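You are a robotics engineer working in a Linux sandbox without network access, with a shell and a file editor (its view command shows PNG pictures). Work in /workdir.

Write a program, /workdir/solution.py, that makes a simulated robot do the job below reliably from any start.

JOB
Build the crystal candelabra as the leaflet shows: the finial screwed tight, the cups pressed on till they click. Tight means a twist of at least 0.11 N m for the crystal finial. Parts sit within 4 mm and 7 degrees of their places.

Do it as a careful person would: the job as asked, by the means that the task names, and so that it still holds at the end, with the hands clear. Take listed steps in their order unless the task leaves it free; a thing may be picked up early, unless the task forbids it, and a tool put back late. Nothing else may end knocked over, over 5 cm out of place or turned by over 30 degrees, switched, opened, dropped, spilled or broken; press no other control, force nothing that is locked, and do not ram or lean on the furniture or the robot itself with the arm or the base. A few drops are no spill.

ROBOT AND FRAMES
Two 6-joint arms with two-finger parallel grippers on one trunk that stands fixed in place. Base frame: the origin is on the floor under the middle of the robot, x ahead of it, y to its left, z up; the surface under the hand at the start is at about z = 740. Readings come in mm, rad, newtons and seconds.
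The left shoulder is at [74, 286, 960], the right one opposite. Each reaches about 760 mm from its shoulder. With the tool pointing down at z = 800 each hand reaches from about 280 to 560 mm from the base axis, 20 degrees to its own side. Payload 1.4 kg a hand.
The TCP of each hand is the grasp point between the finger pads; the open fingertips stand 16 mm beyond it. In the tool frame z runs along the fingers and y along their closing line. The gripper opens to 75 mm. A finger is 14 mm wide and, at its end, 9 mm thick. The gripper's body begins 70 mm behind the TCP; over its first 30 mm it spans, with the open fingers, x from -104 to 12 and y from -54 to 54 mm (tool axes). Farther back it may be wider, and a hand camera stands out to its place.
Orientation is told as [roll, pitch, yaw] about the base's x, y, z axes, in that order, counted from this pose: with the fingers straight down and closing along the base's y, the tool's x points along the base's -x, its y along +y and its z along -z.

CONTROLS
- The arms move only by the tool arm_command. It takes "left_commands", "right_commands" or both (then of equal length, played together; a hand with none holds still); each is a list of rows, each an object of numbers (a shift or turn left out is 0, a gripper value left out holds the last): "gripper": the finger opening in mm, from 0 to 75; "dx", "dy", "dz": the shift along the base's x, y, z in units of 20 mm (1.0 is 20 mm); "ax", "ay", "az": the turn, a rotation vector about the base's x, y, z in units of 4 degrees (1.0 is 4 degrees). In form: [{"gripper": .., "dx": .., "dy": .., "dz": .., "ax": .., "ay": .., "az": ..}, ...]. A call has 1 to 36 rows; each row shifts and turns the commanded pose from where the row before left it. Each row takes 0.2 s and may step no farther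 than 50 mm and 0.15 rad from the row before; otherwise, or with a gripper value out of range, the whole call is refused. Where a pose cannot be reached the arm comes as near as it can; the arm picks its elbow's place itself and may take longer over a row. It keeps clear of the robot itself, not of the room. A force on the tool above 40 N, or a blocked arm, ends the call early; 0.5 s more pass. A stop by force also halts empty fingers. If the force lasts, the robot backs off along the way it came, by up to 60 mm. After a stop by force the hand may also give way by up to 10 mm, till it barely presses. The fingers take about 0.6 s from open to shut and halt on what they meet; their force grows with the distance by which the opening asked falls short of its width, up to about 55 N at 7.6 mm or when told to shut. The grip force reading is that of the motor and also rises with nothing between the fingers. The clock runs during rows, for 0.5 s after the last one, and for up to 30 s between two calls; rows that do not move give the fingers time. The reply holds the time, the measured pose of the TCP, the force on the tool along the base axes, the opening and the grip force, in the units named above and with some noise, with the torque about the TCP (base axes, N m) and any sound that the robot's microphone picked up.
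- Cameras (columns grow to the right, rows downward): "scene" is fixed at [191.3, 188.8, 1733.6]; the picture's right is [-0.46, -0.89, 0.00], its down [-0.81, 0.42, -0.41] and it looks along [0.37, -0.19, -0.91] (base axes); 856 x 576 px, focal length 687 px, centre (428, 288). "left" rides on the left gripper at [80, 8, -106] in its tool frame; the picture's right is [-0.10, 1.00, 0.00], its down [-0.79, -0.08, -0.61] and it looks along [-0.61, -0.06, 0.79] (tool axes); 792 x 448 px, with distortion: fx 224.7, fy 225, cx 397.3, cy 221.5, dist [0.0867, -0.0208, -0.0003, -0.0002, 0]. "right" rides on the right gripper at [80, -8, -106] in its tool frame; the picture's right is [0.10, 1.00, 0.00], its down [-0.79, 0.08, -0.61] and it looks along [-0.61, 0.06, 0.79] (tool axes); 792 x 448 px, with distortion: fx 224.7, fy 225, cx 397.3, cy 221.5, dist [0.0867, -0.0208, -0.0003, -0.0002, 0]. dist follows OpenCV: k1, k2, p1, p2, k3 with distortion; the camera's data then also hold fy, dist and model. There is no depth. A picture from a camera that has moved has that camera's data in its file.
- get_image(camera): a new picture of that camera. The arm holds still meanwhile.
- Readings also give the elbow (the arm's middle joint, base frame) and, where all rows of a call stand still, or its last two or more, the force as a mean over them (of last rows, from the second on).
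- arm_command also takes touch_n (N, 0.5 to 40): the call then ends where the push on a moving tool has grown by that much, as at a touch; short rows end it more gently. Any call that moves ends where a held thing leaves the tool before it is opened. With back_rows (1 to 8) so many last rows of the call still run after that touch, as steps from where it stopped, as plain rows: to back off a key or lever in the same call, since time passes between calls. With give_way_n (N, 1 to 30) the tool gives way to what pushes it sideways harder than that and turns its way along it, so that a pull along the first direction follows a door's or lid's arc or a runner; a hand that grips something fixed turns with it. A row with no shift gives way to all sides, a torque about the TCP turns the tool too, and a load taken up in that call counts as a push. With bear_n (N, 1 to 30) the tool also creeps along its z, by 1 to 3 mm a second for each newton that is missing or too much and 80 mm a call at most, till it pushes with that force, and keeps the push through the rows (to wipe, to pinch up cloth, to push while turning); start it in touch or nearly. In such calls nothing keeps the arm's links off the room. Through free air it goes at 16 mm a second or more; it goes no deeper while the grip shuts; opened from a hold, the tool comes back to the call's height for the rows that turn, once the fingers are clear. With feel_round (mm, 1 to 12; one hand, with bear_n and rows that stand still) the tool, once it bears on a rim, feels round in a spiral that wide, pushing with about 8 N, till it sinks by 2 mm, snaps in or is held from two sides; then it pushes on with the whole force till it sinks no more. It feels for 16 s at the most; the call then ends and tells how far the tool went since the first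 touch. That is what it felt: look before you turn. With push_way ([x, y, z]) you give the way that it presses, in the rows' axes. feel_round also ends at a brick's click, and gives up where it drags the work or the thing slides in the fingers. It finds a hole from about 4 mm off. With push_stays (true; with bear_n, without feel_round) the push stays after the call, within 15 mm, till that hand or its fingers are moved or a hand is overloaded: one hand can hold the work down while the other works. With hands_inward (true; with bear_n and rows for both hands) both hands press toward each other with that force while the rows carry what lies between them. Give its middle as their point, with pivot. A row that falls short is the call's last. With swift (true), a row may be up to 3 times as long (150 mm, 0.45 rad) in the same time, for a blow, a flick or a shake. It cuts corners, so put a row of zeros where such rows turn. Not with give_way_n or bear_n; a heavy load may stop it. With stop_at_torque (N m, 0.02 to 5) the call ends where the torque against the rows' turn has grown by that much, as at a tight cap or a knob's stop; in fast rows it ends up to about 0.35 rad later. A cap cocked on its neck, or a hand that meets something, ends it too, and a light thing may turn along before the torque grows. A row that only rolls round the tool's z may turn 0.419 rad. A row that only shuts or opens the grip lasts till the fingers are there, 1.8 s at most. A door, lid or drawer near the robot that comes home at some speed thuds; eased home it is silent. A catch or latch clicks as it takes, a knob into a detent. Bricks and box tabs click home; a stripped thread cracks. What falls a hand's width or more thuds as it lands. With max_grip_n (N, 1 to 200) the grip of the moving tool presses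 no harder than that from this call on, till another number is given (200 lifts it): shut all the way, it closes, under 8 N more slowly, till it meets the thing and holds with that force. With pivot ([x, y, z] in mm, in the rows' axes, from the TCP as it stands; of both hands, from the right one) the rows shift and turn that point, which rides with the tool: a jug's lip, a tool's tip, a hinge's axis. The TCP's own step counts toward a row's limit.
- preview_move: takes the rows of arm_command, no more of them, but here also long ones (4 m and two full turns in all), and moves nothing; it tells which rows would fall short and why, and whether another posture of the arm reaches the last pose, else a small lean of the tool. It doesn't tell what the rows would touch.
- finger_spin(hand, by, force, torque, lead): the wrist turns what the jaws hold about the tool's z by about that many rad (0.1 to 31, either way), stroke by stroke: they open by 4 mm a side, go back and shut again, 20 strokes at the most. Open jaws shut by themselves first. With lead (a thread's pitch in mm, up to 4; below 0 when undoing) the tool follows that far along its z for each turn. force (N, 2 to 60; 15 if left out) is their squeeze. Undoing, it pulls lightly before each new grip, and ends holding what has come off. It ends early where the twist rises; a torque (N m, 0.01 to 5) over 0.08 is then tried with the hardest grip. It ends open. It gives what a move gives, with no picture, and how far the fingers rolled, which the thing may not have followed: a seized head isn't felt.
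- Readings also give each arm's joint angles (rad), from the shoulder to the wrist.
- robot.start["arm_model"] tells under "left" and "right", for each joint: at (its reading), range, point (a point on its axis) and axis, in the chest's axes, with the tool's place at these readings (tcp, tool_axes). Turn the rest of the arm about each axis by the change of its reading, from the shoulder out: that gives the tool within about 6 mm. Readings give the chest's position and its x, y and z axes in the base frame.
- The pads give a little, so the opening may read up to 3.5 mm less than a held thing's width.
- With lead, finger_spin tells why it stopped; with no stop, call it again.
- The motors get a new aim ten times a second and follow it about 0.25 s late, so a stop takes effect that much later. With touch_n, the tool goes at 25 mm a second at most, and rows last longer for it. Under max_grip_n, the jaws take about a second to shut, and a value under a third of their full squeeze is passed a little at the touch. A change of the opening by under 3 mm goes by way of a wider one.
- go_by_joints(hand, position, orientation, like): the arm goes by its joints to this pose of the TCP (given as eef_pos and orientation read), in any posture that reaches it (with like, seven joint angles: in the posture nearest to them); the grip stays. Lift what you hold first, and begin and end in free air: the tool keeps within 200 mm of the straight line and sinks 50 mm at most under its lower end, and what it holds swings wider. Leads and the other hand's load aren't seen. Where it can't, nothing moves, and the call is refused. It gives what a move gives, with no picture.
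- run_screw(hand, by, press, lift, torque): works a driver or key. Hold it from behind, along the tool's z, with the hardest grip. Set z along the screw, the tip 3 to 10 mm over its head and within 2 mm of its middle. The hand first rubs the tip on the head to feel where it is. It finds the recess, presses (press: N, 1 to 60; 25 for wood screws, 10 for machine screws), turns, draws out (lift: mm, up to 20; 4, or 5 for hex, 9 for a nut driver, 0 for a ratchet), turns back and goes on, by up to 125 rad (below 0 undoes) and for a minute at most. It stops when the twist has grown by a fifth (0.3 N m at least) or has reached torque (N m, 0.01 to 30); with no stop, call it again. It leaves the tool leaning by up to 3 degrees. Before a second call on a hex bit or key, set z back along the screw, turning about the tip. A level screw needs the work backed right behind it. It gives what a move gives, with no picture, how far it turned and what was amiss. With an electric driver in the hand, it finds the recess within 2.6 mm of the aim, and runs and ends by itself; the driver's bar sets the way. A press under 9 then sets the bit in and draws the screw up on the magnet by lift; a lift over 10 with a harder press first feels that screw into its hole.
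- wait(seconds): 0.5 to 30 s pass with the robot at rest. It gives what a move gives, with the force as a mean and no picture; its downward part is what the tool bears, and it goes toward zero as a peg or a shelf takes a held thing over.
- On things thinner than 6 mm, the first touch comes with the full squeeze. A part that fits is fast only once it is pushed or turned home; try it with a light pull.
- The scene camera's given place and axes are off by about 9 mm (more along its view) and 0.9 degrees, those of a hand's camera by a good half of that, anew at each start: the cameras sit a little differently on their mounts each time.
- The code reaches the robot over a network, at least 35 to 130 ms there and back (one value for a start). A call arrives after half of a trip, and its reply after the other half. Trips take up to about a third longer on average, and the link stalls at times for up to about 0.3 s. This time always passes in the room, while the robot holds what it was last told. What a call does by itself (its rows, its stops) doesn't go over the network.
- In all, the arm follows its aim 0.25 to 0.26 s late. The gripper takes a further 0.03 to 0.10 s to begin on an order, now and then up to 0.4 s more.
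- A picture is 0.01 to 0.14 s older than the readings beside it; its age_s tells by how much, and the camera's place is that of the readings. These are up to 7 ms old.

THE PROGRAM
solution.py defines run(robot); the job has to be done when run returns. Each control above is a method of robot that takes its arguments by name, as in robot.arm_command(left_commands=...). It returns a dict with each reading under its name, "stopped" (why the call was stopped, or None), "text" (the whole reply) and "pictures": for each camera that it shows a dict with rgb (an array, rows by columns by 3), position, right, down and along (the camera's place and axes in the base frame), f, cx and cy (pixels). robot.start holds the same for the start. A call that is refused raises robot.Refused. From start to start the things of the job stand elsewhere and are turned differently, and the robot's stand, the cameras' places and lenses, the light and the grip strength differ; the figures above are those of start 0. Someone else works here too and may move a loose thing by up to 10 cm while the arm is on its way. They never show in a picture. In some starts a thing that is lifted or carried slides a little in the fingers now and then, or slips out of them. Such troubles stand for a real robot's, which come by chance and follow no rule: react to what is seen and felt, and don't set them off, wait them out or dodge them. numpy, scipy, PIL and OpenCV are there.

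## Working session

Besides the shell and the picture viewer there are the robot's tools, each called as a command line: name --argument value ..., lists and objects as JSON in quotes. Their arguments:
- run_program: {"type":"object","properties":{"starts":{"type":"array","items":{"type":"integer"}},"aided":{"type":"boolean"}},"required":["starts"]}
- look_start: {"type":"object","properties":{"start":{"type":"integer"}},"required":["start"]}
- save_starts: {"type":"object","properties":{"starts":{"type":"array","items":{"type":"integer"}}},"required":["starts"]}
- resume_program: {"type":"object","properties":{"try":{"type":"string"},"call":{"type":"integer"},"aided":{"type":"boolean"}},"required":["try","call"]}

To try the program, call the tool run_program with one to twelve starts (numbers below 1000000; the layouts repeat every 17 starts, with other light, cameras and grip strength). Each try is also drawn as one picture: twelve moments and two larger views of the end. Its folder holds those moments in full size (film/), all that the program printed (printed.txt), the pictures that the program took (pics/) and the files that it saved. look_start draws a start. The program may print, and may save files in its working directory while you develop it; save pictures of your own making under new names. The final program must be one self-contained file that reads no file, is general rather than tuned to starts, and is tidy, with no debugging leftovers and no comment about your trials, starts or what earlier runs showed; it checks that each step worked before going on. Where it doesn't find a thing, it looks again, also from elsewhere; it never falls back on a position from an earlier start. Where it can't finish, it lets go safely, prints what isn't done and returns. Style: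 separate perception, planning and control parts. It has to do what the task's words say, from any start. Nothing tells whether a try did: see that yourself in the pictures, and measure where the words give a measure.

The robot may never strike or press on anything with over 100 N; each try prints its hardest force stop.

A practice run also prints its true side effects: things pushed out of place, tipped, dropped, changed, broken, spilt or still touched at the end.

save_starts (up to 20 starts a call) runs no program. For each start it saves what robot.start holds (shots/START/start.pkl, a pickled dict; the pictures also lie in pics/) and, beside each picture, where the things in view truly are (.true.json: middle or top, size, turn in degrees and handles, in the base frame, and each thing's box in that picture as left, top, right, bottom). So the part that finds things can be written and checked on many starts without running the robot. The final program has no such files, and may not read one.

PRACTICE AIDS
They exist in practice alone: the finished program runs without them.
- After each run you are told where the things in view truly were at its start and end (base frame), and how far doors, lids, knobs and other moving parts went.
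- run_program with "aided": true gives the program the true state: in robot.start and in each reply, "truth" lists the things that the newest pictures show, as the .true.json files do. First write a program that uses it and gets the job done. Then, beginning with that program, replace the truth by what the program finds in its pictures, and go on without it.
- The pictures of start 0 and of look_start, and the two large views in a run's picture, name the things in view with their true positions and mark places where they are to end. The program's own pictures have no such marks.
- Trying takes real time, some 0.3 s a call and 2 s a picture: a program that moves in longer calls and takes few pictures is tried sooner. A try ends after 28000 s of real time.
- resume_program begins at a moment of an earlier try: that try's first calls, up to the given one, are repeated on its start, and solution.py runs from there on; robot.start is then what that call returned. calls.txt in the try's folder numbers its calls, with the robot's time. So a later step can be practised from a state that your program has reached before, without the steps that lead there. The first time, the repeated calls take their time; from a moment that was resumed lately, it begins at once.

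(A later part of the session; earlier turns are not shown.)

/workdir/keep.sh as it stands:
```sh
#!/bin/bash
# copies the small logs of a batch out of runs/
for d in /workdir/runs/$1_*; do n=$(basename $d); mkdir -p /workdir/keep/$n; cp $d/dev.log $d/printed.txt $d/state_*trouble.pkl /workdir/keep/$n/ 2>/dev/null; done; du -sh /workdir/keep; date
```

run_program --starts '[400,401,402,403,404,405,406,407]' --aided true

```text
start 400: the program ran to its end; ended at 1488 s after 778 calls; force stops 0; side effects: none; picture: runs/038_start400/film.png
truly, at the start (base frame, mm): candelabra foot middle [491.0, -18.0, 838.0], turned -90.0 degrees; crystal ball bead middle [385.0, 282.0, 765.0], turned -90.0 degrees; rhinestone spacer middle [385.0, 207.0, 754.0], turned -90.0 degrees; pink barrel bead middle [385.0, 137.0, 770.0], turned -90.0 degrees; candelabra crown middle [535.0, 217.0, 770.0], turned -45.0 degrees; pink crystal drop middle [531.0, -163.0, 797.0], turned -90.0 degrees; white taper candle middle [606.0, -163.0, 811.0], turned -90.0 degrees; pink crystal drop middle [531.0, -218.0, 797.0], turned -90.0 degrees; white taper candle middle [606.0, -218.0, 811.0], turned -90.0 degrees; pink crystal drop middle [532.0, -273.0, 797.0], turned -90.0 degrees; white taper candle middle [607.0, -273.0, 811.0], turned -90.0 degrees; pink crystal drop middle [532.0, -328.0, 797.0], turned -90.0 degrees; white taper candle middle [607.0, -328.0, 811.0], turned -90.0 degrees; crystal finial middle [379.0, -243.0, 767.0], turned -180.0 degrees; candle cup middle [451.0, -163.0, 764.0], turned -180.0 degrees; candle cup middle [451.0, -218.0, 764.0], turned -180.0 degrees
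truly, at the end (base frame, mm): candelabra foot middle [490.0, -17.0, 838.0], turned -94.0 degrees; crystal ball bead middle [490.0, -16.0, 799.0], turned -116.0 degrees; rhinestone spacer middle [490.0, -17.0, 822.0], turned -117.0 degrees; pink barrel bead middle [490.0, -17.0, 851.0], turned -106.0 degrees; candelabra crown middle [490.0, -17.0, 894.0], turned -93.0 degrees; pink crystal drop middle [444.0, -57.0, 883.0], turned -133.0 degrees; white taper candle middle [575.0, -21.0, 966.0], turned -45.0 degrees; pink crystal drop middle [536.0, 25.0, 883.0], turned -53.0 degrees; white taper candle middle [495.0, 69.0, 966.0], turned -34.0 degrees; pink crystal drop middle [532.0, -61.0, 883.0], turned -41.0 degrees; white taper candle middle [485.0, -101.0, 966.0], turned -31.0 degrees; pink crystal drop middle [448.0, 31.0, 883.0], turned -81.0 degrees; white taper candle middle [405.0, -12.0, 966.0], turned -46.0 degrees; crystal finial middle [490.0, -17.0, 936.0], turned 157.0 degrees; candle cup middle [405.0, -12.0, 915.0], turned -122.0 degrees; candle cup middle [575.0, -21.0, 915.0], turned 113.0 degrees
STAGED candle cup [456.9 -81.6] upright
STAGED pink crystal drop [414.2  27.5] lying
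NIP pink crystal drop [443.  51.] lean 84 l [-140.  -25.] roll 15 skew 1
set down pink crystal drop held at 59
follow candle cup [ 450.6 -320.1  745.4] True [ 440.3 -255.4  745.4]
A step did not work: the candle cup has been moved.
follow candle cup [ 437.4 -254.6  745.4] True [ 435.7 -228.8  745.4]
A step did not work: the candle cup has been moved.
NIP candle cup [458. -81.] lean 0 r [29. 55.] roll 15 skew 15
set down candle cup held at 55
The candelabra is built.
checkpoint end call 778 t 1488.3 real 4071

start 401: the program ran to its end; ended at 412 s after 198 calls; force stops 0; side effects: none; picture: runs/038_start401/film.png
truly, at the start (base frame, mm): candelabra foot middle [490.0, -21.0, 838.0], turned -91.0 degrees; crystal ball bead middle [392.0, 281.0, 765.0], turned -91.0 degrees; rhinestone spacer middle [390.0, 206.0, 754.0], turned -91.0 degrees; pink barrel bead middle [388.0, 136.0, 770.0], turned -91.0 degrees; candelabra crown middle [540.0, 213.0, 770.0], turned -46.0 degrees; pink crystal drop middle [526.0, -167.0, 797.0], turned -91.0 degrees; white taper candle middle [601.0, -169.0, 811.0], turned -91.0 degrees; pink crystal drop middle [525.0, -222.0, 797.0], turned -91.0 degrees; white taper candle middle [600.0, -224.0, 811.0], turned -91.0 degrees; pink crystal drop middle [524.0, -277.0, 797.0], turned -91.0 degrees; white taper candle middle [599.0, -279.0, 811.0], turned -91.0 degrees; pink crystal drop middle [522.0, -332.0, 797.0], turned -91.0 degrees; white taper candle middle [597.0, -334.0, 811.0], turned -91.0 degrees; crystal finial middle [372.0, -243.0, 767.0], turned 179.0 degrees; candle cup middle [446.0, -165.0, 764.0], turned 179.0 degrees; candle cup middle [445.0, -220.0, 764.0], turned 179.0 degrees
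truly, at the end (base frame, mm): candelabra foot middle [490.0, -21.0, 838.0], turned -91.0 degrees; crystal ball bead middle [490.0, -21.0, 799.0], turned -115.0 degrees; rhinestone spacer middle [489.0, -21.0, 822.0], turned -86.0 degrees; pink barrel bead middle [489.0, -21.0, 851.0], turned -106.0 degrees; candelabra crown middle [490.0, -21.0, 894.0], turned -89.0 degrees; pink crystal drop middle [526.0, -167.0, 797.0], turned -91.0 degrees; white taper candle middle [601.0, -169.0, 811.0], turned -91.0 degrees; pink crystal drop middle [525.0, -222.0, 797.0], turned -91.0 degrees; white taper candle middle [600.0, -224.0, 811.0], turned -91.0 degrees; pink crystal drop middle [524.0, -277.0, 797.0], turned -91.0 degrees; white taper candle middle [599.0, -279.0, 811.0], turned -91.0 degrees; pink crystal drop middle [522.0, -332.0, 797.0], turned -91.0 degrees; white taper candle middle [597.0, -334.0, 811.0], turned -91.0 degrees; crystal finial middle [435.0, -97.0, 762.0], turned -134.0 degrees; candle cup middle [386.0, 1.0, 762.0], turned 150.0 degrees; candle cup middle [445.0, -220.0, 764.0], turned 179.0 degrees
STAGED candle cup [392.3   3.1] lying
STAGED crystal finial [441.8 -96.1] lying
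A step did not work: the crystal finial is not seen where it was.
A step did not work: the left hand stopped: left hand out of reach, approached as far as the arm can: row 3 (row 3: the arm would meet the robot's body; short by 15.0 mm and 0.0 rad).
A step did not work: the left hand stopped: left hand out of reach, approached as far as the arm can: row 1 (row 1: the arm would meet the robot's body; short by 5.0 mm and 0.0 rad).
A step did not work: the left hand stopped: left hand out of reach, approached as far as the arm can: row 1 (row 1: the arm would meet the robot's body; short by 5.0 mm and 0.0 rad).
A step did not work: the left hand stopped: left hand out of reach, approached as far as the arm can: row 1 (row 1: the arm would meet the robot's body; short by 5.0 mm and 0.0 rad).
A step did not work: the left hand stopped: left hand out of reach, approached as far as the arm can: row 1 (row 1: the arm would meet the robot's body; short by 5.0 mm and 0.0 rad).
A step did not work: the left hand stopped: left hand out of reach, approached as far as the arm can: row 1 (row 1: the arm would meet the robot's body; short by 4.0 mm and 0.0 rad).
A step did not work: the left hand stopped: left hand out of reach, approached as far as the arm can: row 1 (row 1: the arm would meet the robot's body; short by 5.0 mm and 0.0 rad).
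A step did not work: the left hand stopped: left hand out of reach, approached as far as the arm can: row 1 (row 1: the arm would meet the robot's body; short by 5.0 mm and 0.0 rad).
Stopping: too many steps did not work.
While clearing away: the left hand stopped: left hand out of reach, approached as far as the arm can: row 1 (row 1: the arm would meet the robot's body; short by 5.0 mm and 0.0 rad).
Not done: crystal finial, pink crystal drop, pink crystal drop, pink crystal drop, pink crystal drop, candle cup, candle cup, candle cup, candle cup, white taper candle, white taper candle, white taper candle, white taper candle
checkpoint end call 198 t 412.4 real 1249

start 402: the program ran to its end; ended at 1287 s after 650 calls; force stops 0; side effects: none; picture: runs/038_start402/film.png
truly, at the start (base frame, mm): candelabra foot middle [495.0, -5.0, 838.0], turned -90.0 degrees; crystal ball bead middle [390.0, 295.0, 765.0], turned -90.0 degrees; rhinestone spacer middle [390.0, 220.0, 754.0], turned -90.0 degrees; pink barrel bead middle [390.0, 150.0, 770.0], turned -90.0 degrees; candelabra crown middle [540.0, 230.0, 770.0], turned -45.0 degrees; pink crystal drop middle [535.0, -150.0, 797.0], turned -90.0 degrees; white taper candle middle [610.0, -150.0, 811.0], turned -90.0 degrees; pink crystal drop middle [535.0, -205.0, 797.0], turned -90.0 degrees; white taper candle middle [610.0, -205.0, 811.0], turned -90.0 degrees; pink crystal drop middle [535.0, -260.0, 797.0], turned -90.0 degrees; white taper candle middle [610.0, -260.0, 811.0], turned -90.0 degrees; pink crystal drop middle [535.0, -315.0, 797.0], turned -90.0 degrees; white taper candle middle [610.0, -315.0, 811.0], turned -90.0 degrees; crystal finial middle [383.0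, -230.0, 767.0], turned 180.0 degrees; candle cup middle [455.0, -150.0, 764.0], turned 180.0 degrees; candle cup middle [455.0, -205.0, 764.0], turned 180.0 degrees
truly, at the end (base frame, mm): candelabra foot middle [492.0, -5.0, 838.0], turned -95.0 degrees; crystal ball bead middle [492.0, -5.0, 799.0], turned -115.0 degrees; rhinestone spacer middle [492.0, -5.0, 822.0], turned -91.0 degrees; pink barrel bead middle [492.0, -5.0, 851.0], turned -104.0 degrees; candelabra crown middle [493.0, -5.0, 894.0], turned -87.0 degrees; pink crystal drop middle [539.0, -45.0, 883.0], turned -91.0 degrees; white taper candle middle [610.0, -151.0, 811.0], turned -90.0 degrees; pink crystal drop middle [533.0, 42.0, 883.0], turned -40.0 degrees; white taper candle middle [609.0, -206.0, 811.0], turned -90.0 degrees; pink crystal drop middle [451.0, -50.0, 883.0], turned -47.0 degrees; white taper candle middle [609.0, -261.0, 811.0], turned -90.0 degrees; pink crystal drop middle [446.0, 37.0, 883.0], turned -49.0 degrees; white taper candle middle [609.0, -316.0, 811.0], turned -90.0 degrees; crystal finial middle [492.0, -5.0, 936.0], turned 98.0 degrees; candle cup middle [401.0, -17.0, 763.0], turned 113.0 degrees; candle cup middle [578.0, 0.0, 915.0], turned 125.0 degrees
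STAGED candle cup [403.4 -18.9] lying
STAGED crystal finial [465.  -93.9] upright
NIP crystal finial [481. -86.] lean 0 r [17. 55.] roll 15 skew 15
set down crystal finial held at 54
NIP candle cup [663.  35.] lean 0 l [-44.  55.] roll 0 skew 0
A step did not work: the candle cup is not seen where it was.
NIP candle cup [416. -12.] lean 90 r [39. 55.] roll 0 skew 4
A step did not work: the candle cup has been moved.
NIP candle cup [430.   0.] lean 90 l [-112.  -25.] roll 15 skew -28
A step did not work: the left hand stopped: left hand out of reach, approached as far as the arm can: row 15 (row 15: the arm would meet the other arm; short by 32.0 mm and 0.0 rad).
A step did not work: the left hand stopped: left hand out of reach, approached as far as the arm can: row 2 (row 2: the arm would meet the other arm; short by 10.0 mm and 0.0 rad).
A step did not work: the left hand stopped: left hand out of reach, approached as far as the arm can: row 1 (row 1: the arm would meet the other arm; short by 4.0 mm and 0.0 rad).
A step did not work: the left hand stopped: left hand out of reach, approached as far as the arm can: row 1 (row 1: the arm would meet the other arm; short by 4.0 mm and 0.0 rad).
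A step did not work: the left hand stopped: left hand out of reach, approached as far as the arm can: row 1 (row 1: the arm would meet the other arm; short by 5.0 mm and 0.0 rad).
A step did not work: the left hand stopped: left hand out of reach, approached as far as the arm can: row 1 (row 1: the arm would meet the other arm; short by 4.0 mm and 0.0 rad).
A step did not work: the left hand stopped: left hand out of reach, approached as far as the arm can: row 1 (row 1: the arm would meet the other arm; short by 4.0 mm and 0.0 rad).
Stopping: too many steps did not work.
While clearing away: the left hand stopped: left hand out of reach, approached as far as the arm can: row 1 (row 1: the arm would meet the other arm; short by 4.0 mm and 0.0 rad).
Not done: candle cup, white taper candle, white taper candle, white taper candle, white taper candle
checkpoint end call 650 t 1287.3 real 3747

start 403: the program ran to its end; ended at 1438 s after 778 calls; force stops 0; side effects: none; picture: runs/038_start403/film.png
truly, at the start (base frame, mm): candelabra foot middle [495.0, -5.0, 838.0], turned -90.0 degrees; crystal ball bead middle [390.0, 295.0, 765.0], turned -90.0 degrees; rhinestone spacer middle [390.0, 220.0, 754.0], turned -90.0 degrees; pink barrel bead middle [390.0, 150.0, 770.0], turned -90.0 degrees; candelabra crown middle [540.0, 230.0, 770.0], turned -45.0 degrees; pink crystal drop middle [535.0, -150.0, 797.0], turned -90.0 degrees; white taper candle middle [610.0, -150.0, 811.0], turned -90.0 degrees; pink crystal drop middle [535.0, -205.0, 797.0], turned -90.0 degrees; white taper candle middle [610.0, -205.0, 811.0], turned -90.0 degrees; pink crystal drop middle [535.0, -260.0, 797.0], turned -90.0 degrees; white taper candle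 middle [610.0, -260.0, 811.0], turned -90.0 degrees; pink crystal drop middle [535.0, -315.0, 797.0], turned -90.0 degrees; white taper candle middle [610.0, -315.0, 811.0], turned -90.0 degrees; crystal finial middle [383.0, -230.0, 767.0], turned 180.0 degrees; candle cup middle [455.0, -150.0, 764.0], turned 180.0 degrees; candle cup middle [455.0, -205.0, 764.0], turned 180.0 degrees
truly, at the end (base frame, mm): candelabra foot middle [488.0, 0.0, 838.0], turned -101.0 degrees; crystal ball bead middle [487.0, 0.0, 799.0], turned -122.0 degrees; rhinestone spacer middle [487.0, 0.0, 822.0], turned -123.0 degrees; pink barrel bead middle [487.0, 0.0, 851.0], turned -113.0 degrees; candelabra crown middle [487.0, 0.0, 894.0], turned -100.0 degrees; pink crystal drop middle [435.0, -37.0, 883.0], turned -20.0 degrees; white taper candle middle [571.0, -15.0, 966.0], turned -64.0 degrees; pink crystal drop middle [538.0, 37.0, 883.0], turned -53.0 degrees; white taper candle middle [502.0, 83.0, 966.0], turned -36.0 degrees; pink crystal drop middle [521.0, -50.0, 883.0], turned -53.0 degrees; white taper candle middle [472.0, -84.0, 966.0], turned -31.0 degrees; pink crystal drop middle [452.0, 51.0, 883.0], turned -80.0 degrees; white taper candle middle [403.0, 15.0, 966.0], turned -35.0 degrees; crystal finial middle [488.0, 0.0, 936.0], turned 147.0 degrees; candle cup middle [403.0, 15.0, 915.0], turned -136.0 degrees; candle cup middle [571.0, -15.0, 915.0], turned 136.0 degrees
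STAGED candle cup [478.8 -95.2] upright
STAGED pink crystal drop [420.6  23.2] lying
NIP pink crystal drop [446.  48.] lean 84 r [32. 55.] roll 0 skew -7
set down pink crystal drop held at -30
A step did not work: the right hand stopped: right hand out of reach, approached as far as the arm can: row 18 (row 18: the arm would meet the robot's body; short by 7.0 mm and 0.105 rad).
NIP candle cup [478. -95.] lean 0 r [ 6. 55.] roll 30 skew 30
set down candle cup held at 54
The candelabra is built.
checkpoint end call 778 t 1438.0 real 4077

start 404: the program ran to its end; ended at 1703 s after 830 calls; force stops 0; side effects: none; picture: runs/038_start404/film.png
truly, at the start (base frame, mm): candelabra foot middle [495.0, -5.0, 838.0], turned -90.0 degrees; crystal ball bead middle [390.0, 295.0, 765.0], turned -90.0 degrees; rhinestone spacer middle [390.0, 220.0, 754.0], turned -90.0 degrees; pink barrel bead middle [390.0, 150.0, 770.0], turned -90.0 degrees; candelabra crown middle [540.0, 230.0, 770.0], turned -45.0 degrees; pink crystal drop middle [535.0, -150.0, 797.0], turned -90.0 degrees; white taper candle middle [610.0, -150.0, 811.0], turned -90.0 degrees; pink crystal drop middle [535.0, -205.0, 797.0], turned -90.0 degrees; white taper candle middle [610.0, -205.0, 811.0], turned -90.0 degrees; pink crystal drop middle [535.0, -260.0, 797.0], turned -90.0 degrees; white taper candle middle [610.0, -260.0, 811.0], turned -90.0 degrees; pink crystal drop middle [535.0, -315.0, 797.0], turned -90.0 degrees; white taper candle middle [610.0, -315.0, 811.0], turned -90.0 degrees; crystal finial middle [383.0, -230.0, 767.0], turned 180.0 degrees; candle cup middle [455.0, -150.0, 764.0], turned 180.0 degrees; candle cup middle [455.0, -205.0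, 764.0], turned 180.0 degrees
truly, at the end (base frame, mm): candelabra foot middle [493.0, -6.0, 838.0], turned -95.0 degrees; crystal ball bead middle [493.0, -6.0, 799.0], turned -119.0 degrees; rhinestone spacer middle [493.0, -6.0, 822.0], turned -92.0 degrees; pink barrel bead middle [493.0, -6.0, 851.0], turned -106.0 degrees; candelabra crown middle [493.0, -6.0, 894.0], turned -94.0 degrees; pink crystal drop middle [446.0, -49.0, 883.0], turned 49.0 degrees; white taper candle middle [409.0, -1.0, 966.0], turned -65.0 degrees; pink crystal drop middle [539.0, 35.0, 883.0], turned -52.0 degrees; white taper candle middle [578.0, -12.0, 966.0], turned -46.0 degrees; pink crystal drop middle [534.0, -53.0, 883.0], turned -53.0 degrees; white taper candle middle [499.0, 78.0, 966.0], turned -14.0 degrees; pink crystal drop middle [454.0, 39.0, 883.0], turned -80.0 degrees; white taper candle middle [488.0, -91.0, 966.0], turned -61.0 degrees; crystal finial middle [493.0, -6.0, 936.0], turned 153.0 degrees; candle cup middle [408.0, -1.0, 915.0], turned 146.0 degrees; candle cup middle [578.0, -12.0, 915.0], turned 112.0 degrees
STAGED candle cup [419.6  28.8] upright
staging trouble the left hand stopped: left hand out of reach, approached as far as the arm can: row 8 (row 8: the arm would meet the other arm; short by 7.0 mm and 0.0 rad)
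set down pink crystal drop held at 45
follow rack [ 538.4 -233.8  748.9] True [ 538.9 -204.8  748.9]
follow rack [ 538.9 -204.4  748.9] True [ 538.8 -233.9  748.9]
NIP pink crystal drop [397.  87.] lean 84 l [-84.  45.] roll 0 skew -23
A step did not work: the fingers closed to 0.0 mm on the pink crystal drop.
NIP pink crystal drop [392.  79.] lean 84 l [-55.  45.] roll 0 skew -31
A step did not work: the left hand stopped: stopped in row 1 (left hand): the held thing left the tool; the commanded pose is now the measured one.
NIP pink crystal drop [392.  79.] lean 84 l [-48.  55.] roll 0 skew -38
A step did not work: the pink crystal drop is not seen where it was.
follow candle cup [420.3  28.7 748.9] True [439.9  44.2 748.9]
NIP pink crystal drop [386.  67.] lean 84 l [-102.  -25.] roll 15 skew 15
set down pink crystal drop held at 63
NIP candle cup [439.  43.] lean 0 l [-54.  55.] roll 0 skew 0
set down candle cup held at 54
NIP white taper candle [649.   3.] lean 90 l [-70.  50.] roll 0 skew 20
A step did not work: the white taper candle is not seen where it was.
follow rack [ 537.8 -235.   748.9] True [ 537.8 -199.5  748.9]
follow rack [ 537.7 -200.2  748.9] True [ 537.3 -233.6  748.9]
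The candelabra is built.
checkpoint end call 830 t 1702.5 real 4494

start 405: the program ran to its end; ended at 1602 s after 801 calls; force stops 0; side effects: none; picture: runs/038_start405/film.png
truly, at the start (base frame, mm): candelabra foot middle [495.0, -5.0, 838.0], turned -90.0 degrees; crystal ball bead middle [390.0, 295.0, 765.0], turned -90.0 degrees; rhinestone spacer middle [390.0, 220.0, 754.0], turned -90.0 degrees; pink barrel bead middle [390.0, 150.0, 770.0], turned -90.0 degrees; candelabra crown middle [540.0, 230.0, 770.0], turned -45.0 degrees; pink crystal drop middle [535.0, -150.0, 797.0], turned -90.0 degrees; white taper candle middle [610.0, -150.0, 811.0], turned -90.0 degrees; pink crystal drop middle [535.0, -205.0, 797.0], turned -90.0 degrees; white taper candle middle [610.0, -205.0, 811.0], turned -90.0 degrees; pink crystal drop middle [535.0, -260.0, 797.0], turned -90.0 degrees; white taper candle middle [610.0, -260.0, 811.0], turned -90.0 degrees; pink crystal drop middle [535.0, -315.0, 797.0], turned -90.0 degrees; white taper candle middle [610.0, -315.0, 811.0], turned -90.0 degrees; crystal finial middle [383.0, -230.0, 767.0], turned 180.0 degrees; candle cup middle [455.0, -150.0, 764.0], turned 180.0 degrees; candle cup middle [455.0, -205.0, 764.0], turned 180.0 degrees
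truly, at the end (base frame, mm): candelabra foot middle [488.0, 4.0, 838.0], turned -103.0 degrees; crystal ball bead middle [488.0, 3.0, 799.0], turned -122.0 degrees; rhinestone spacer middle [487.0, 4.0, 822.0], turned -125.0 degrees; pink barrel bead middle [488.0, 4.0, 851.0], turned -115.0 degrees; candelabra crown middle [488.0, 3.0, 894.0], turned -102.0 degrees; pink crystal drop middle [436.0, -32.0, 883.0], turned -97.0 degrees; white taper candle middle [572.0, -14.0, 966.0], turned -65.0 degrees; pink crystal drop middle [542.0, 38.0, 883.0], turned -66.0 degrees; white taper candle middle [505.0, 87.0, 966.0], turned -47.0 degrees; pink crystal drop middle [524.0, -47.0, 883.0], turned -54.0 degrees; white taper candle middle [471.0, -80.0, 966.0], turned -30.0 degrees; pink crystal drop middle [456.0, 56.0, 883.0], turned -81.0 degrees; white taper candle middle [405.0, 21.0, 966.0], turned -43.0 degrees; crystal finial middle [488.0, 4.0, 936.0], turned 147.0 degrees; candle cup middle [405.0, 21.0, 915.0], turned -168.0 degrees; candle cup middle [571.0, -14.0, 915.0], turned 136.0 degrees
STAGED candle cup [489.4 -89.8] upright
STAGED pink crystal drop [411.6  38.4] lying
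NIP pink crystal drop [436.  64.] lean 84 l [-130.  -25.] roll 15 skew -7
set down pink crystal drop held at 57
A step did not work: the right hand does not get to its place.
NIP candle cup [490. -90.] lean 0 r [16. 50.] roll 30 skew 30
A step did not work: the candle cup has been moved.
NIP candle cup [504. -80.] lean 0 r [-24.  35.] roll 45 skew 45
A step did not work: the candle cup has been moved.
A step did not work: no hand can take the candle cup.
NIP candle cup [490. -90.] lean 0 r [16. 55.] roll 30 skew 30
set down candle cup held at 53
The candelabra is built.
checkpoint end call 801 t 1601.8 real 4355

start 406: the program ran to its end; ended at 2040 s after 1060 calls; force stops 0; side effects: none; picture: runs/038_start406/film.png
truly, at the start (base frame, mm): candelabra foot middle [495.0, -5.0, 838.0], turned -90.0 degrees; crystal ball bead middle [390.0, 295.0, 765.0], turned -90.0 degrees; rhinestone spacer middle [390.0, 220.0, 754.0], turned -90.0 degrees; pink barrel bead middle [390.0, 150.0, 770.0], turned -90.0 degrees; candelabra crown middle [540.0, 230.0, 770.0], turned -45.0 degrees; pink crystal drop middle [535.0, -150.0, 797.0], turned -90.0 degrees; white taper candle middle [610.0, -150.0, 811.0], turned -90.0 degrees; pink crystal drop middle [535.0, -205.0, 797.0], turned -90.0 degrees; white taper candle middle [610.0, -205.0, 811.0], turned -90.0 degrees; pink crystal drop middle [535.0, -260.0, 797.0], turned -90.0 degrees; white taper candle middle [610.0, -260.0, 811.0], turned -90.0 degrees; pink crystal drop middle [535.0, -315.0, 797.0], turned -90.0 degrees; white taper candle middle [610.0, -315.0, 811.0], turned -90.0 degrees; crystal finial middle [383.0, -230.0, 767.0], turned 180.0 degrees; candle cup middle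 [455.0, -150.0, 764.0], turned 180.0 degrees; candle cup middle [455.0, -205.0, 764.0], turned 180.0 degrees
truly, at the end (base frame, mm): candelabra foot middle [493.0, -5.0, 838.0], turned -94.0 degrees; crystal ball bead middle [493.0, -5.0, 799.0], turned -113.0 degrees; rhinestone spacer middle [493.0, -5.0, 822.0], turned -83.0 degrees; pink barrel bead middle [493.0, -5.0, 851.0], turned -113.0 degrees; candelabra crown middle [493.0, -5.0, 894.0], turned -113.0 degrees; pink crystal drop middle [551.0, 19.0, 883.0], turned -120.0 degrees; white taper candle middle [571.0, -39.0, 966.0], turned -66.0 degrees; pink crystal drop middle [516.0, -61.0, 883.0], turned -48.0 degrees; white taper candle middle [526.0, 72.0, 966.0], turned -36.0 degrees; pink crystal drop middle [470.0, 52.0, 883.0], turned -75.0 degrees; white taper candle middle [459.0, -83.0, 966.0], turned -53.0 degrees; pink crystal drop middle [436.0, -30.0, 883.0], turned -85.0 degrees; white taper candle middle [415.0, 28.0, 966.0], turned -33.0 degrees; crystal finial middle [493.0, -5.0, 936.0], turned 60.0 degrees; candle cup middle [415.0, 29.0, 915.0], turned 18.0 degrees; candle cup middle [571.0, -39.0, 915.0], turned 171.0 degrees
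STAGED candle cup [419.2 -74.9] lying
STAGED crystal finial [ 498.5 -110.9] upright
follow crown [537.6 224.7 741.8] True [507.2 150.1 741.8]
follow crown [507.2 150.1 741.8] True [504.  140.3 741.8]
A step did not work: the left hand stopped: stopped in row 7 (left hand): the held thing left the tool; the commanded pose is now the measured one.
A step did not work: the right hand stopped: stopped in row 4 (left hand): the held thing left the tool; the commanded pose is now the measured one.
NIP crystal finial [ 512. -111.] lean 0 r [-7. 55.] roll 30 skew 30
set down crystal finial held at 54
A step did not work: the right hand does not get to its place.
A step did not work: the right hand does not get to its place.
A step did not work: the crown is not seen where it was.
A step did not work: the crystal finial does not enter.
set down crystal finial held at 87
A step did not work: the candle cup has been moved.
NIP candle cup [431. -73.] lean 90 r [22. 55.] roll 15 skew 24
A step did not work: the fingers closed to 0.0 mm on the candle cup.
A step did not work: the candle cup has been moved.
A step did not work: the right hand stopped: right hand out of reach, approached as far as the arm can: row 4 (row 4: the arm would meet the robot's body; short by 5.0 mm and 0.0 rad).
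NIP candle cup [424. -79.] lean 90 l [24. 55.] roll 0 skew 6
set down candle cup held at 145
A step did not work: the left hand stopped: left hand out of reach, approached as far as the arm can: row 6 (row 6: the arm would meet the robot's body; short by 14.0 mm and 0.0 rad).
set down candle cup held at 145
A step did not work: the candle cup has been moved.
A step did not work: the candle cup has been moved.
set down candle cup held at -41
The candelabra is built.
checkpoint end call 1060 t 2039.7 real 5730

start 407: the program ran to its end; ended at 2001 s after 975 calls; force stops 0; side effects: none; picture: runs/038_start407/film.png
truly, at the start (base frame, mm): candelabra foot middle [487.0, -19.0, 838.0], turned -91.0 degrees; crystal ball bead middle [386.0, 283.0, 765.0], turned -91.0 degrees; rhinestone spacer middle [385.0, 208.0, 754.0], turned -91.0 degrees; pink barrel bead middle [384.0, 138.0, 770.0], turned -91.0 degrees; candelabra crown middle [535.0, 215.0, 770.0], turned -46.0 degrees; pink crystal drop middle [524.0, -164.0, 797.0], turned -91.0 degrees; white taper candle middle [599.0, -166.0, 811.0], turned -91.0 degrees; pink crystal drop middle [523.0, -219.0, 797.0], turned -91.0 degrees; white taper candle middle [598.0, -221.0, 811.0], turned -91.0 degrees; pink crystal drop middle [523.0, -274.0, 797.0], turned -91.0 degrees; white taper candle middle [598.0, -276.0, 811.0], turned -91.0 degrees; pink crystal drop middle [522.0, -329.0, 797.0], turned -91.0 degrees; white taper candle middle [597.0, -331.0, 811.0], turned -91.0 degrees; crystal finial middle [371.0, -242.0, 767.0], turned 179.0 degrees; candle cup middle [444.0, -163.0, 764.0], turned 179.0 degrees; candle cup middle [443.0, -218.0, 764.0], turned 179.0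 degrees
truly, at the end (base frame, mm): candelabra foot middle [487.0, -18.0, 838.0], turned -100.0 degrees; crystal ball bead middle [487.0, -18.0, 799.0], turned -122.0 degrees; rhinestone spacer middle [487.0, -18.0, 822.0], turned -122.0 degrees; pink barrel bead middle [487.0, -18.0, 851.0], turned -112.0 degrees; candelabra crown middle [488.0, -18.0, 894.0], turned -99.0 degrees; pink crystal drop middle [437.0, -54.0, 883.0], turned -139.0 degrees; white taper candle middle [404.0, -5.0, 966.0], turned 0.0 degrees; pink crystal drop middle [539.0, 19.0, 883.0], turned -53.0 degrees; white taper candle middle [572.0, -31.0, 966.0], turned -46.0 degrees; pink crystal drop middle [522.0, -68.0, 883.0], turned -53.0 degrees; white taper candle middle [501.0, 65.0, 966.0], turned -16.0 degrees; pink crystal drop middle [451.0, 30.0, 883.0], turned -81.0 degrees; white taper candle middle [474.0, -102.0, 966.0], turned -59.0 degrees; crystal finial middle [487.0, -18.0, 936.0], turned 147.0 degrees; candle cup middle [404.0, -5.0, 915.0], turned -143.0 degrees; candle cup middle [571.0, -32.0, 915.0], turned 135.0 degrees
STAGED candle cup [409.4  13.5] lying
STAGED white taper candle [405.8 -75. ] lying
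set down pink crystal drop held at 35
NIP candle cup [414.  52.] lean 90 l [-57.  45.] roll 0 skew -90
set down candle cup held at -35
A step did not work: the candle cup has been moved.
follow rack [ 526.  -247.8  746.1] True [ 599.4 -247.4  746.1]
follow rack [ 599.4 -247.4  746.1] True [ 531.8 -244.2  746.1]
A step did not work: the white taper candle has been moved.
follow rack [ 531.8 -244.2  746.1] True [ 524.3 -248.5  746.1]
NIP white taper candle [641. -15.] lean 90 l [-71.  50.] roll 0 skew 20
A step did not work: the white taper candle is not seen where it was.
NIP white taper candle [ 428. -136.] lean 90 r [-68. -25.] roll 15 skew -1
set down white taper candle held at -115
follow rack [ 523.9 -247.5  746.1] True [ 525.1 -221.5  746.1]
A step did not work: no hand can take the white taper candle.
follow rack [ 524.7 -221.2  746.1] True [ 524.1 -247.4  746.1]
A step did not work: the right hand does not get to its place.
The candelabra is built.
checkpoint end call 975 t 2001.0 real 5796
```

```bash
cd /workdir; ./keep.sh 038; cat brief.py; grep -n "##" runs/038_start401/dev.log | cut -c1-330 | tail -32
```

```text
11M	/workdir/keep
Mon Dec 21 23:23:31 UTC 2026
import sys,re
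# compact view of a dev.log: brief.py RUN FROM TO (call numbers)
run,a,b=sys.argv[1],int(sys.argv[2]),int(sys.argv[3]); cur=0
import glob
for l in open(glob.glob(f'/workdir/runs/{run}*/dev.log')[0] if '_' in run else run):
    m=re.match(r'(\d+) t([\d.]+) (\w) n(\d+) d\[(.*?)\] at\[(.*?)\] lag\[(.*?)\] F\[(.*?)\] T\[(.*?)\] w(\S+) g(\S+)(.*)',l)
    if m:
        cur=int(m[1]); f=lambda s,k=3:' '.join(s.split()[:k])
        l=f"{m[1]}{m[3]} n{m[4]} d {f(m[5])} at {f(m[6])} lag {f(m[7])} Fz {m[8].split()[-1]} w{m[10]}{re.sub(r'.stops so far: \d+.','',m[12]).replace('[]','').rstrip()[:150]}"
    elif l.startswith('     ') and 'LOW' not in l:
        if not any(k in l for k in sys.argv[4:]) and sys.argv[4:]: continue
        l=re.sub(r' \+-\[.*?\]','',l)
    elif l.startswith('  LOOK'): l=re.sub(r' cpu\S+| d\[.*?\]','',l)
    if a<=cur<=b: print(re.sub(r' +',' ',l.rstrip()))
69:## stock [] [('cup', [384.0, -2.0, 747.0], 0), ('finial', [442.0, -118.0, 761.0], 90)]
71:## pick crystal ball bead [389.1 279.8 746.8] lean 0 left [-15.4  45.9]
92:## enter
99:## entered [ 0.5  0.6 -3.6]
109:## bead l t45 c77 196s in6
111:## pick rhinestone spacer [388.4 204.5 746.8] lean 0 left [-40.  45.]
137:## enter
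143:## entered [-0.1  0.5 -5. ]
154:## spacer l t44 c105 243s in5
156:## pick pink barrel bead [387.4 134.7 746.8] lean 0 left [-26.8  44.9]
181:## enter
189:## entered [ -0.8   0.1 -10.8]
199:## bead l t45 c135 288s in7
201:## pick crown [538.4 212.4 746.8] lean 0 left [ 1.8 34.6]
225:## enter
232:## entered [-0.4  0.9 -5.1]
240:## crown l t34 c164 332s in6
254:## stock [] [('finial', [411.0, -10.0, 761.0], 90), ('cup', [436.0, -90.0, 747.0], 0)]
256:## pick crystal finial [411.3 -10.5 761.4] lean 90 left [-17.1  49.6]
261:## A step did not work: the crystal finial is not seen where it was.
265:## A step did not work: the left hand stopped: left hand out of reach, approached as far as the arm can: row 3 (row 3: the arm would meet the robot's body; short by 15.0 mm and 0.0 rad).
269:## A step did not work: the left hand stopped: left hand out of reach, approached as far as the arm can: row 1 (row 1: the arm would meet the robot's body; short by 5.0 mm and 0.0 rad).
273:## A step did not work: the left hand stopped: left hand out of reach, approached as far as the arm can: row 1 (row 1: the arm would meet the robot's body; short by 5.0 mm and 0.0 rad).
277:## A step did not work: the left hand stopped: left hand out of reach, approached as far as the arm can: row 1 (row 1: the arm would meet the robot's body; short by 5.0 mm and 0.0 rad).
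281:## A step did not work: the left hand stopped: left hand out of reach, approached as far as the arm can: row 1 (row 1: the arm would meet the robot's body; short by 5.0 mm and 0.0 rad).
285:## A step did not work: the left hand stopped: left hand out of reach, approached as far as the arm can: row 1 (row 1: the arm would meet the robot's body; short by 4.0 mm and 0.0 rad).
289:## A step did not work: the left hand stopped: left hand out of reach, approached as far as the arm can: row 1 (row 1: the arm would meet the robot's body; short by 5.0 mm and 0.0 rad).
293:## A step did not work: the left hand stopped: left hand out of reach, approached as far as the arm can: row 1 (row 1: the arm would meet the robot's body; short by 5.0 mm and 0.0 rad).
294:## Stopping: too many steps did not work.
298:## While clearing away: the left hand stopped: left hand out of reach, approached as far as the arm can: row 1 (row 1: the arm would meet the robot's body; short by 5.0 mm and 0.0 rad).
301:## Not done: crystal finial, pink crystal drop, pink crystal drop, pink crystal drop, pink crystal drop, candle cup, candle cup, candle cup, candle cup, white taper candle, white taper candle, white taper candle, white taper candle
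302:## checkpoint end call 198 t 412.4 real 1249
```

```bash
cd /workdir; grep -h "robot's body\|other arm" runs/03[4-8]_*/dev.log | grep -v "##" | cut -c1-130 | uniq | head -40
```

```text
180 t392.4 l n5 d[-33.4  12.8  31.6   0.3   0.6  -0.1] at[319.3  14.8 795.5] lag[ 25.1  -7.9 -21.3  -0.4  -0.2   0.2] F[0.4, -0.5,
182 t394.3 l n5 d[-35.1  12.8  28.7   0.5   0.2  -0.1] at[319.2  14.8 795.5] lag[ 35.  -12.8 -28.7  -0.5  -0.2   0.1] F[0.8, 0.2, 
184 t396.2 l n5 d[-35.1  12.8  28.7   0.5   0.2  -0.1] at[319.2  14.8 795.5] lag[ 35.1 -12.8 -28.7  -0.5  -0.2   0.1] F[0.1, 0.6, 
186 t398.1 l n5 d[-35.2  12.8  28.7   0.5   0.2  -0.1] at[319.1  14.9 795.5] lag[ 35.1 -12.7 -28.7  -0.5  -0.2   0.1] F[0.8, -0.5,
188 t400.1 l n5 d[-35.1  12.8  28.7   0.5   0.2  -0.1] at[319.1  14.9 795.5] lag[ 35.1 -12.8 -28.7  -0.5  -0.2   0.1] F[0.9, 0.0, 
190 t401.9 l n5 d[-35.2  12.9  28.7   0.5   0.3  -0.2] at[319.   14.9 795.5] lag[ 35.1 -12.9 -28.7  -0.5  -0.3   0.1] F[1.0, -0.2,
192 t403.8 l n5 d[-35.1  12.9  28.7   0.5   0.3  -0.1] at[318.9  14.9 795.5] lag[ 35.  -12.9 -28.7  -0.5  -0.3   0.1] F[0.6, -0.9,
194 t405.8 l n5 d[-35.1  12.9  28.7   0.5   0.3  -0.1] at[318.9  14.9 795.5] lag[ 35.1 -12.9 -28.7  -0.5  -0.3   0.1] F[0.5, -0.6,
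196 t407.6 l n5 d[-35.1  12.9  28.7   0.5   0.3  -0.1] at[318.9  15.  795.5] lag[ 35.1 -12.8 -28.7  -0.5  -0.3   0.1] F[0.8, 0.0, 
635 t1268.8 l n17 d[-113.7 -205.9 -156.3   47.6   -6.6  -56. ] at[338.5 -63.  871.8] lag[-45.6 -17.   48.7  -0.6  -0.4  -1.6] F[-1
637 t1270.9 l n5 d[-20.1 -13.   37.1   0.2   0.4  -0.1] at[336.8 -63.  872.9] lag[ 18.4  13.  -36.   -0.1  -0.3   0. ] F[0.1, 1.2,
639 t1272.9 l n5 d[-20.1 -13.3  36.9   0.3   0.4  -0.1] at[336.8 -63.1 872.9] lag[ 20.1  13.2 -36.9  -0.3  -0.4   0.1] F[-0.1, 1.5
641 t1274.9 l n5 d[-20.2 -13.2  36.9   0.3   0.3  -0.1] at[336.8 -63.1 873. ] lag[ 20.2  13.2 -36.8  -0.3  -0.4   0.1] F[-0.5, 1.5
643 t1276.9 l n5 d[-20.1 -13.2  36.9   0.3   0.4  -0.1] at[336.8 -63.2 873. ] lag[ 20.1  13.1 -36.9  -0.3  -0.4   0.1] F[-0.3, 1.2
645 t1278.8 l n5 d[-20.2 -13.2  36.9   0.3   0.4  -0.1] at[336.8 -63.2 873. ] lag[ 20.2  13.2 -36.9  -0.3  -0.4   0.1] F[-1.0, 1.7
647 t1280.8 l n5 d[-20.2 -13.2  36.9   0.3   0.4  -0.1] at[336.8 -63.2 873. ] lag[ 20.2  13.2 -36.9  -0.3  -0.4   0.1] F[-0.8, 1.8
649 t1282.8 l n5 d[-20.2 -13.3  36.9   0.3   0.4  -0.1] at[336.8 -63.3 873. ] lag[ 20.2  13.2 -36.9  -0.3  -0.4   0.1] F[-1.2, 1.4
479 t933.6 r n22 d[ -18.5   -6.  -141.5  -66.8   16.9  113.2] at[ 287.5 -147.8  828.4] lag[-59.  -33.1   4.2   3.4  -0.1  -4.9] F[
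32 t116.6 l n8 d[  74.6  -82.6 -119.2   -1.    -0.5    0.3] at[ 410.  -107.5  837.7] lag[-4.8  1.4  8.4 -0.6  0.1  0. ] F[-1.1, 2.
835 t1607.3 r n6 d[-35.   -6.6  32.8  -0.3   0.3   1. ] at[326.5 -67.3 818.9] lag[13.7  1.1 -9.  -0.  -0.2 -0.2] F[1.5, 2.8, -2.9]
844 t1639.0 l n21 d[ 28.5 382.4  36.6   0.9   7.1 -32.9] at[313.1  -8.9 817.3] lag[ -95.9 -301.3  -20.5   -0.9   -6.9   32.8] F[0.
```

```bash
cd /workdir; ls; wc -l src/*.py
```

```text
D.json
F.json
__pycache__
app.py
ba.py
brief.py
build.py
devhook.py
devkit.py
devrun.py
dv.py
ed.py
exp1.py
exp2.py
explib.py
fba.py
keep
keep.sh
kin.py
pics
plan.py
poses.pkl
runs
scan.py
shots
solution.py
src
stage.py
start0
t1.py
t10.py
t11.py
t12.py
t13.py
t14.py
t15.py
t16.py
t17.py
t18.py
t19.py
t2.py
t20.py
t21.py
t22.py
t23.py
t24.py
t25.py
t26.py
t3.py
t4.py
t5.py
t6.py
t7.py
t8.py
t9.py
tidy1.py
tmp
tools.py
unused.py
   321 src/10_geometry.py
   202 src/20_kit.py
   289 src/30_fit.py
   211 src/35_find.py
   246 src/38_scene.py
    92 src/40_arm_model.py
   456 src/50_plan.py
   210 src/60_control.py
   463 src/70_job.py
  2490 total
```

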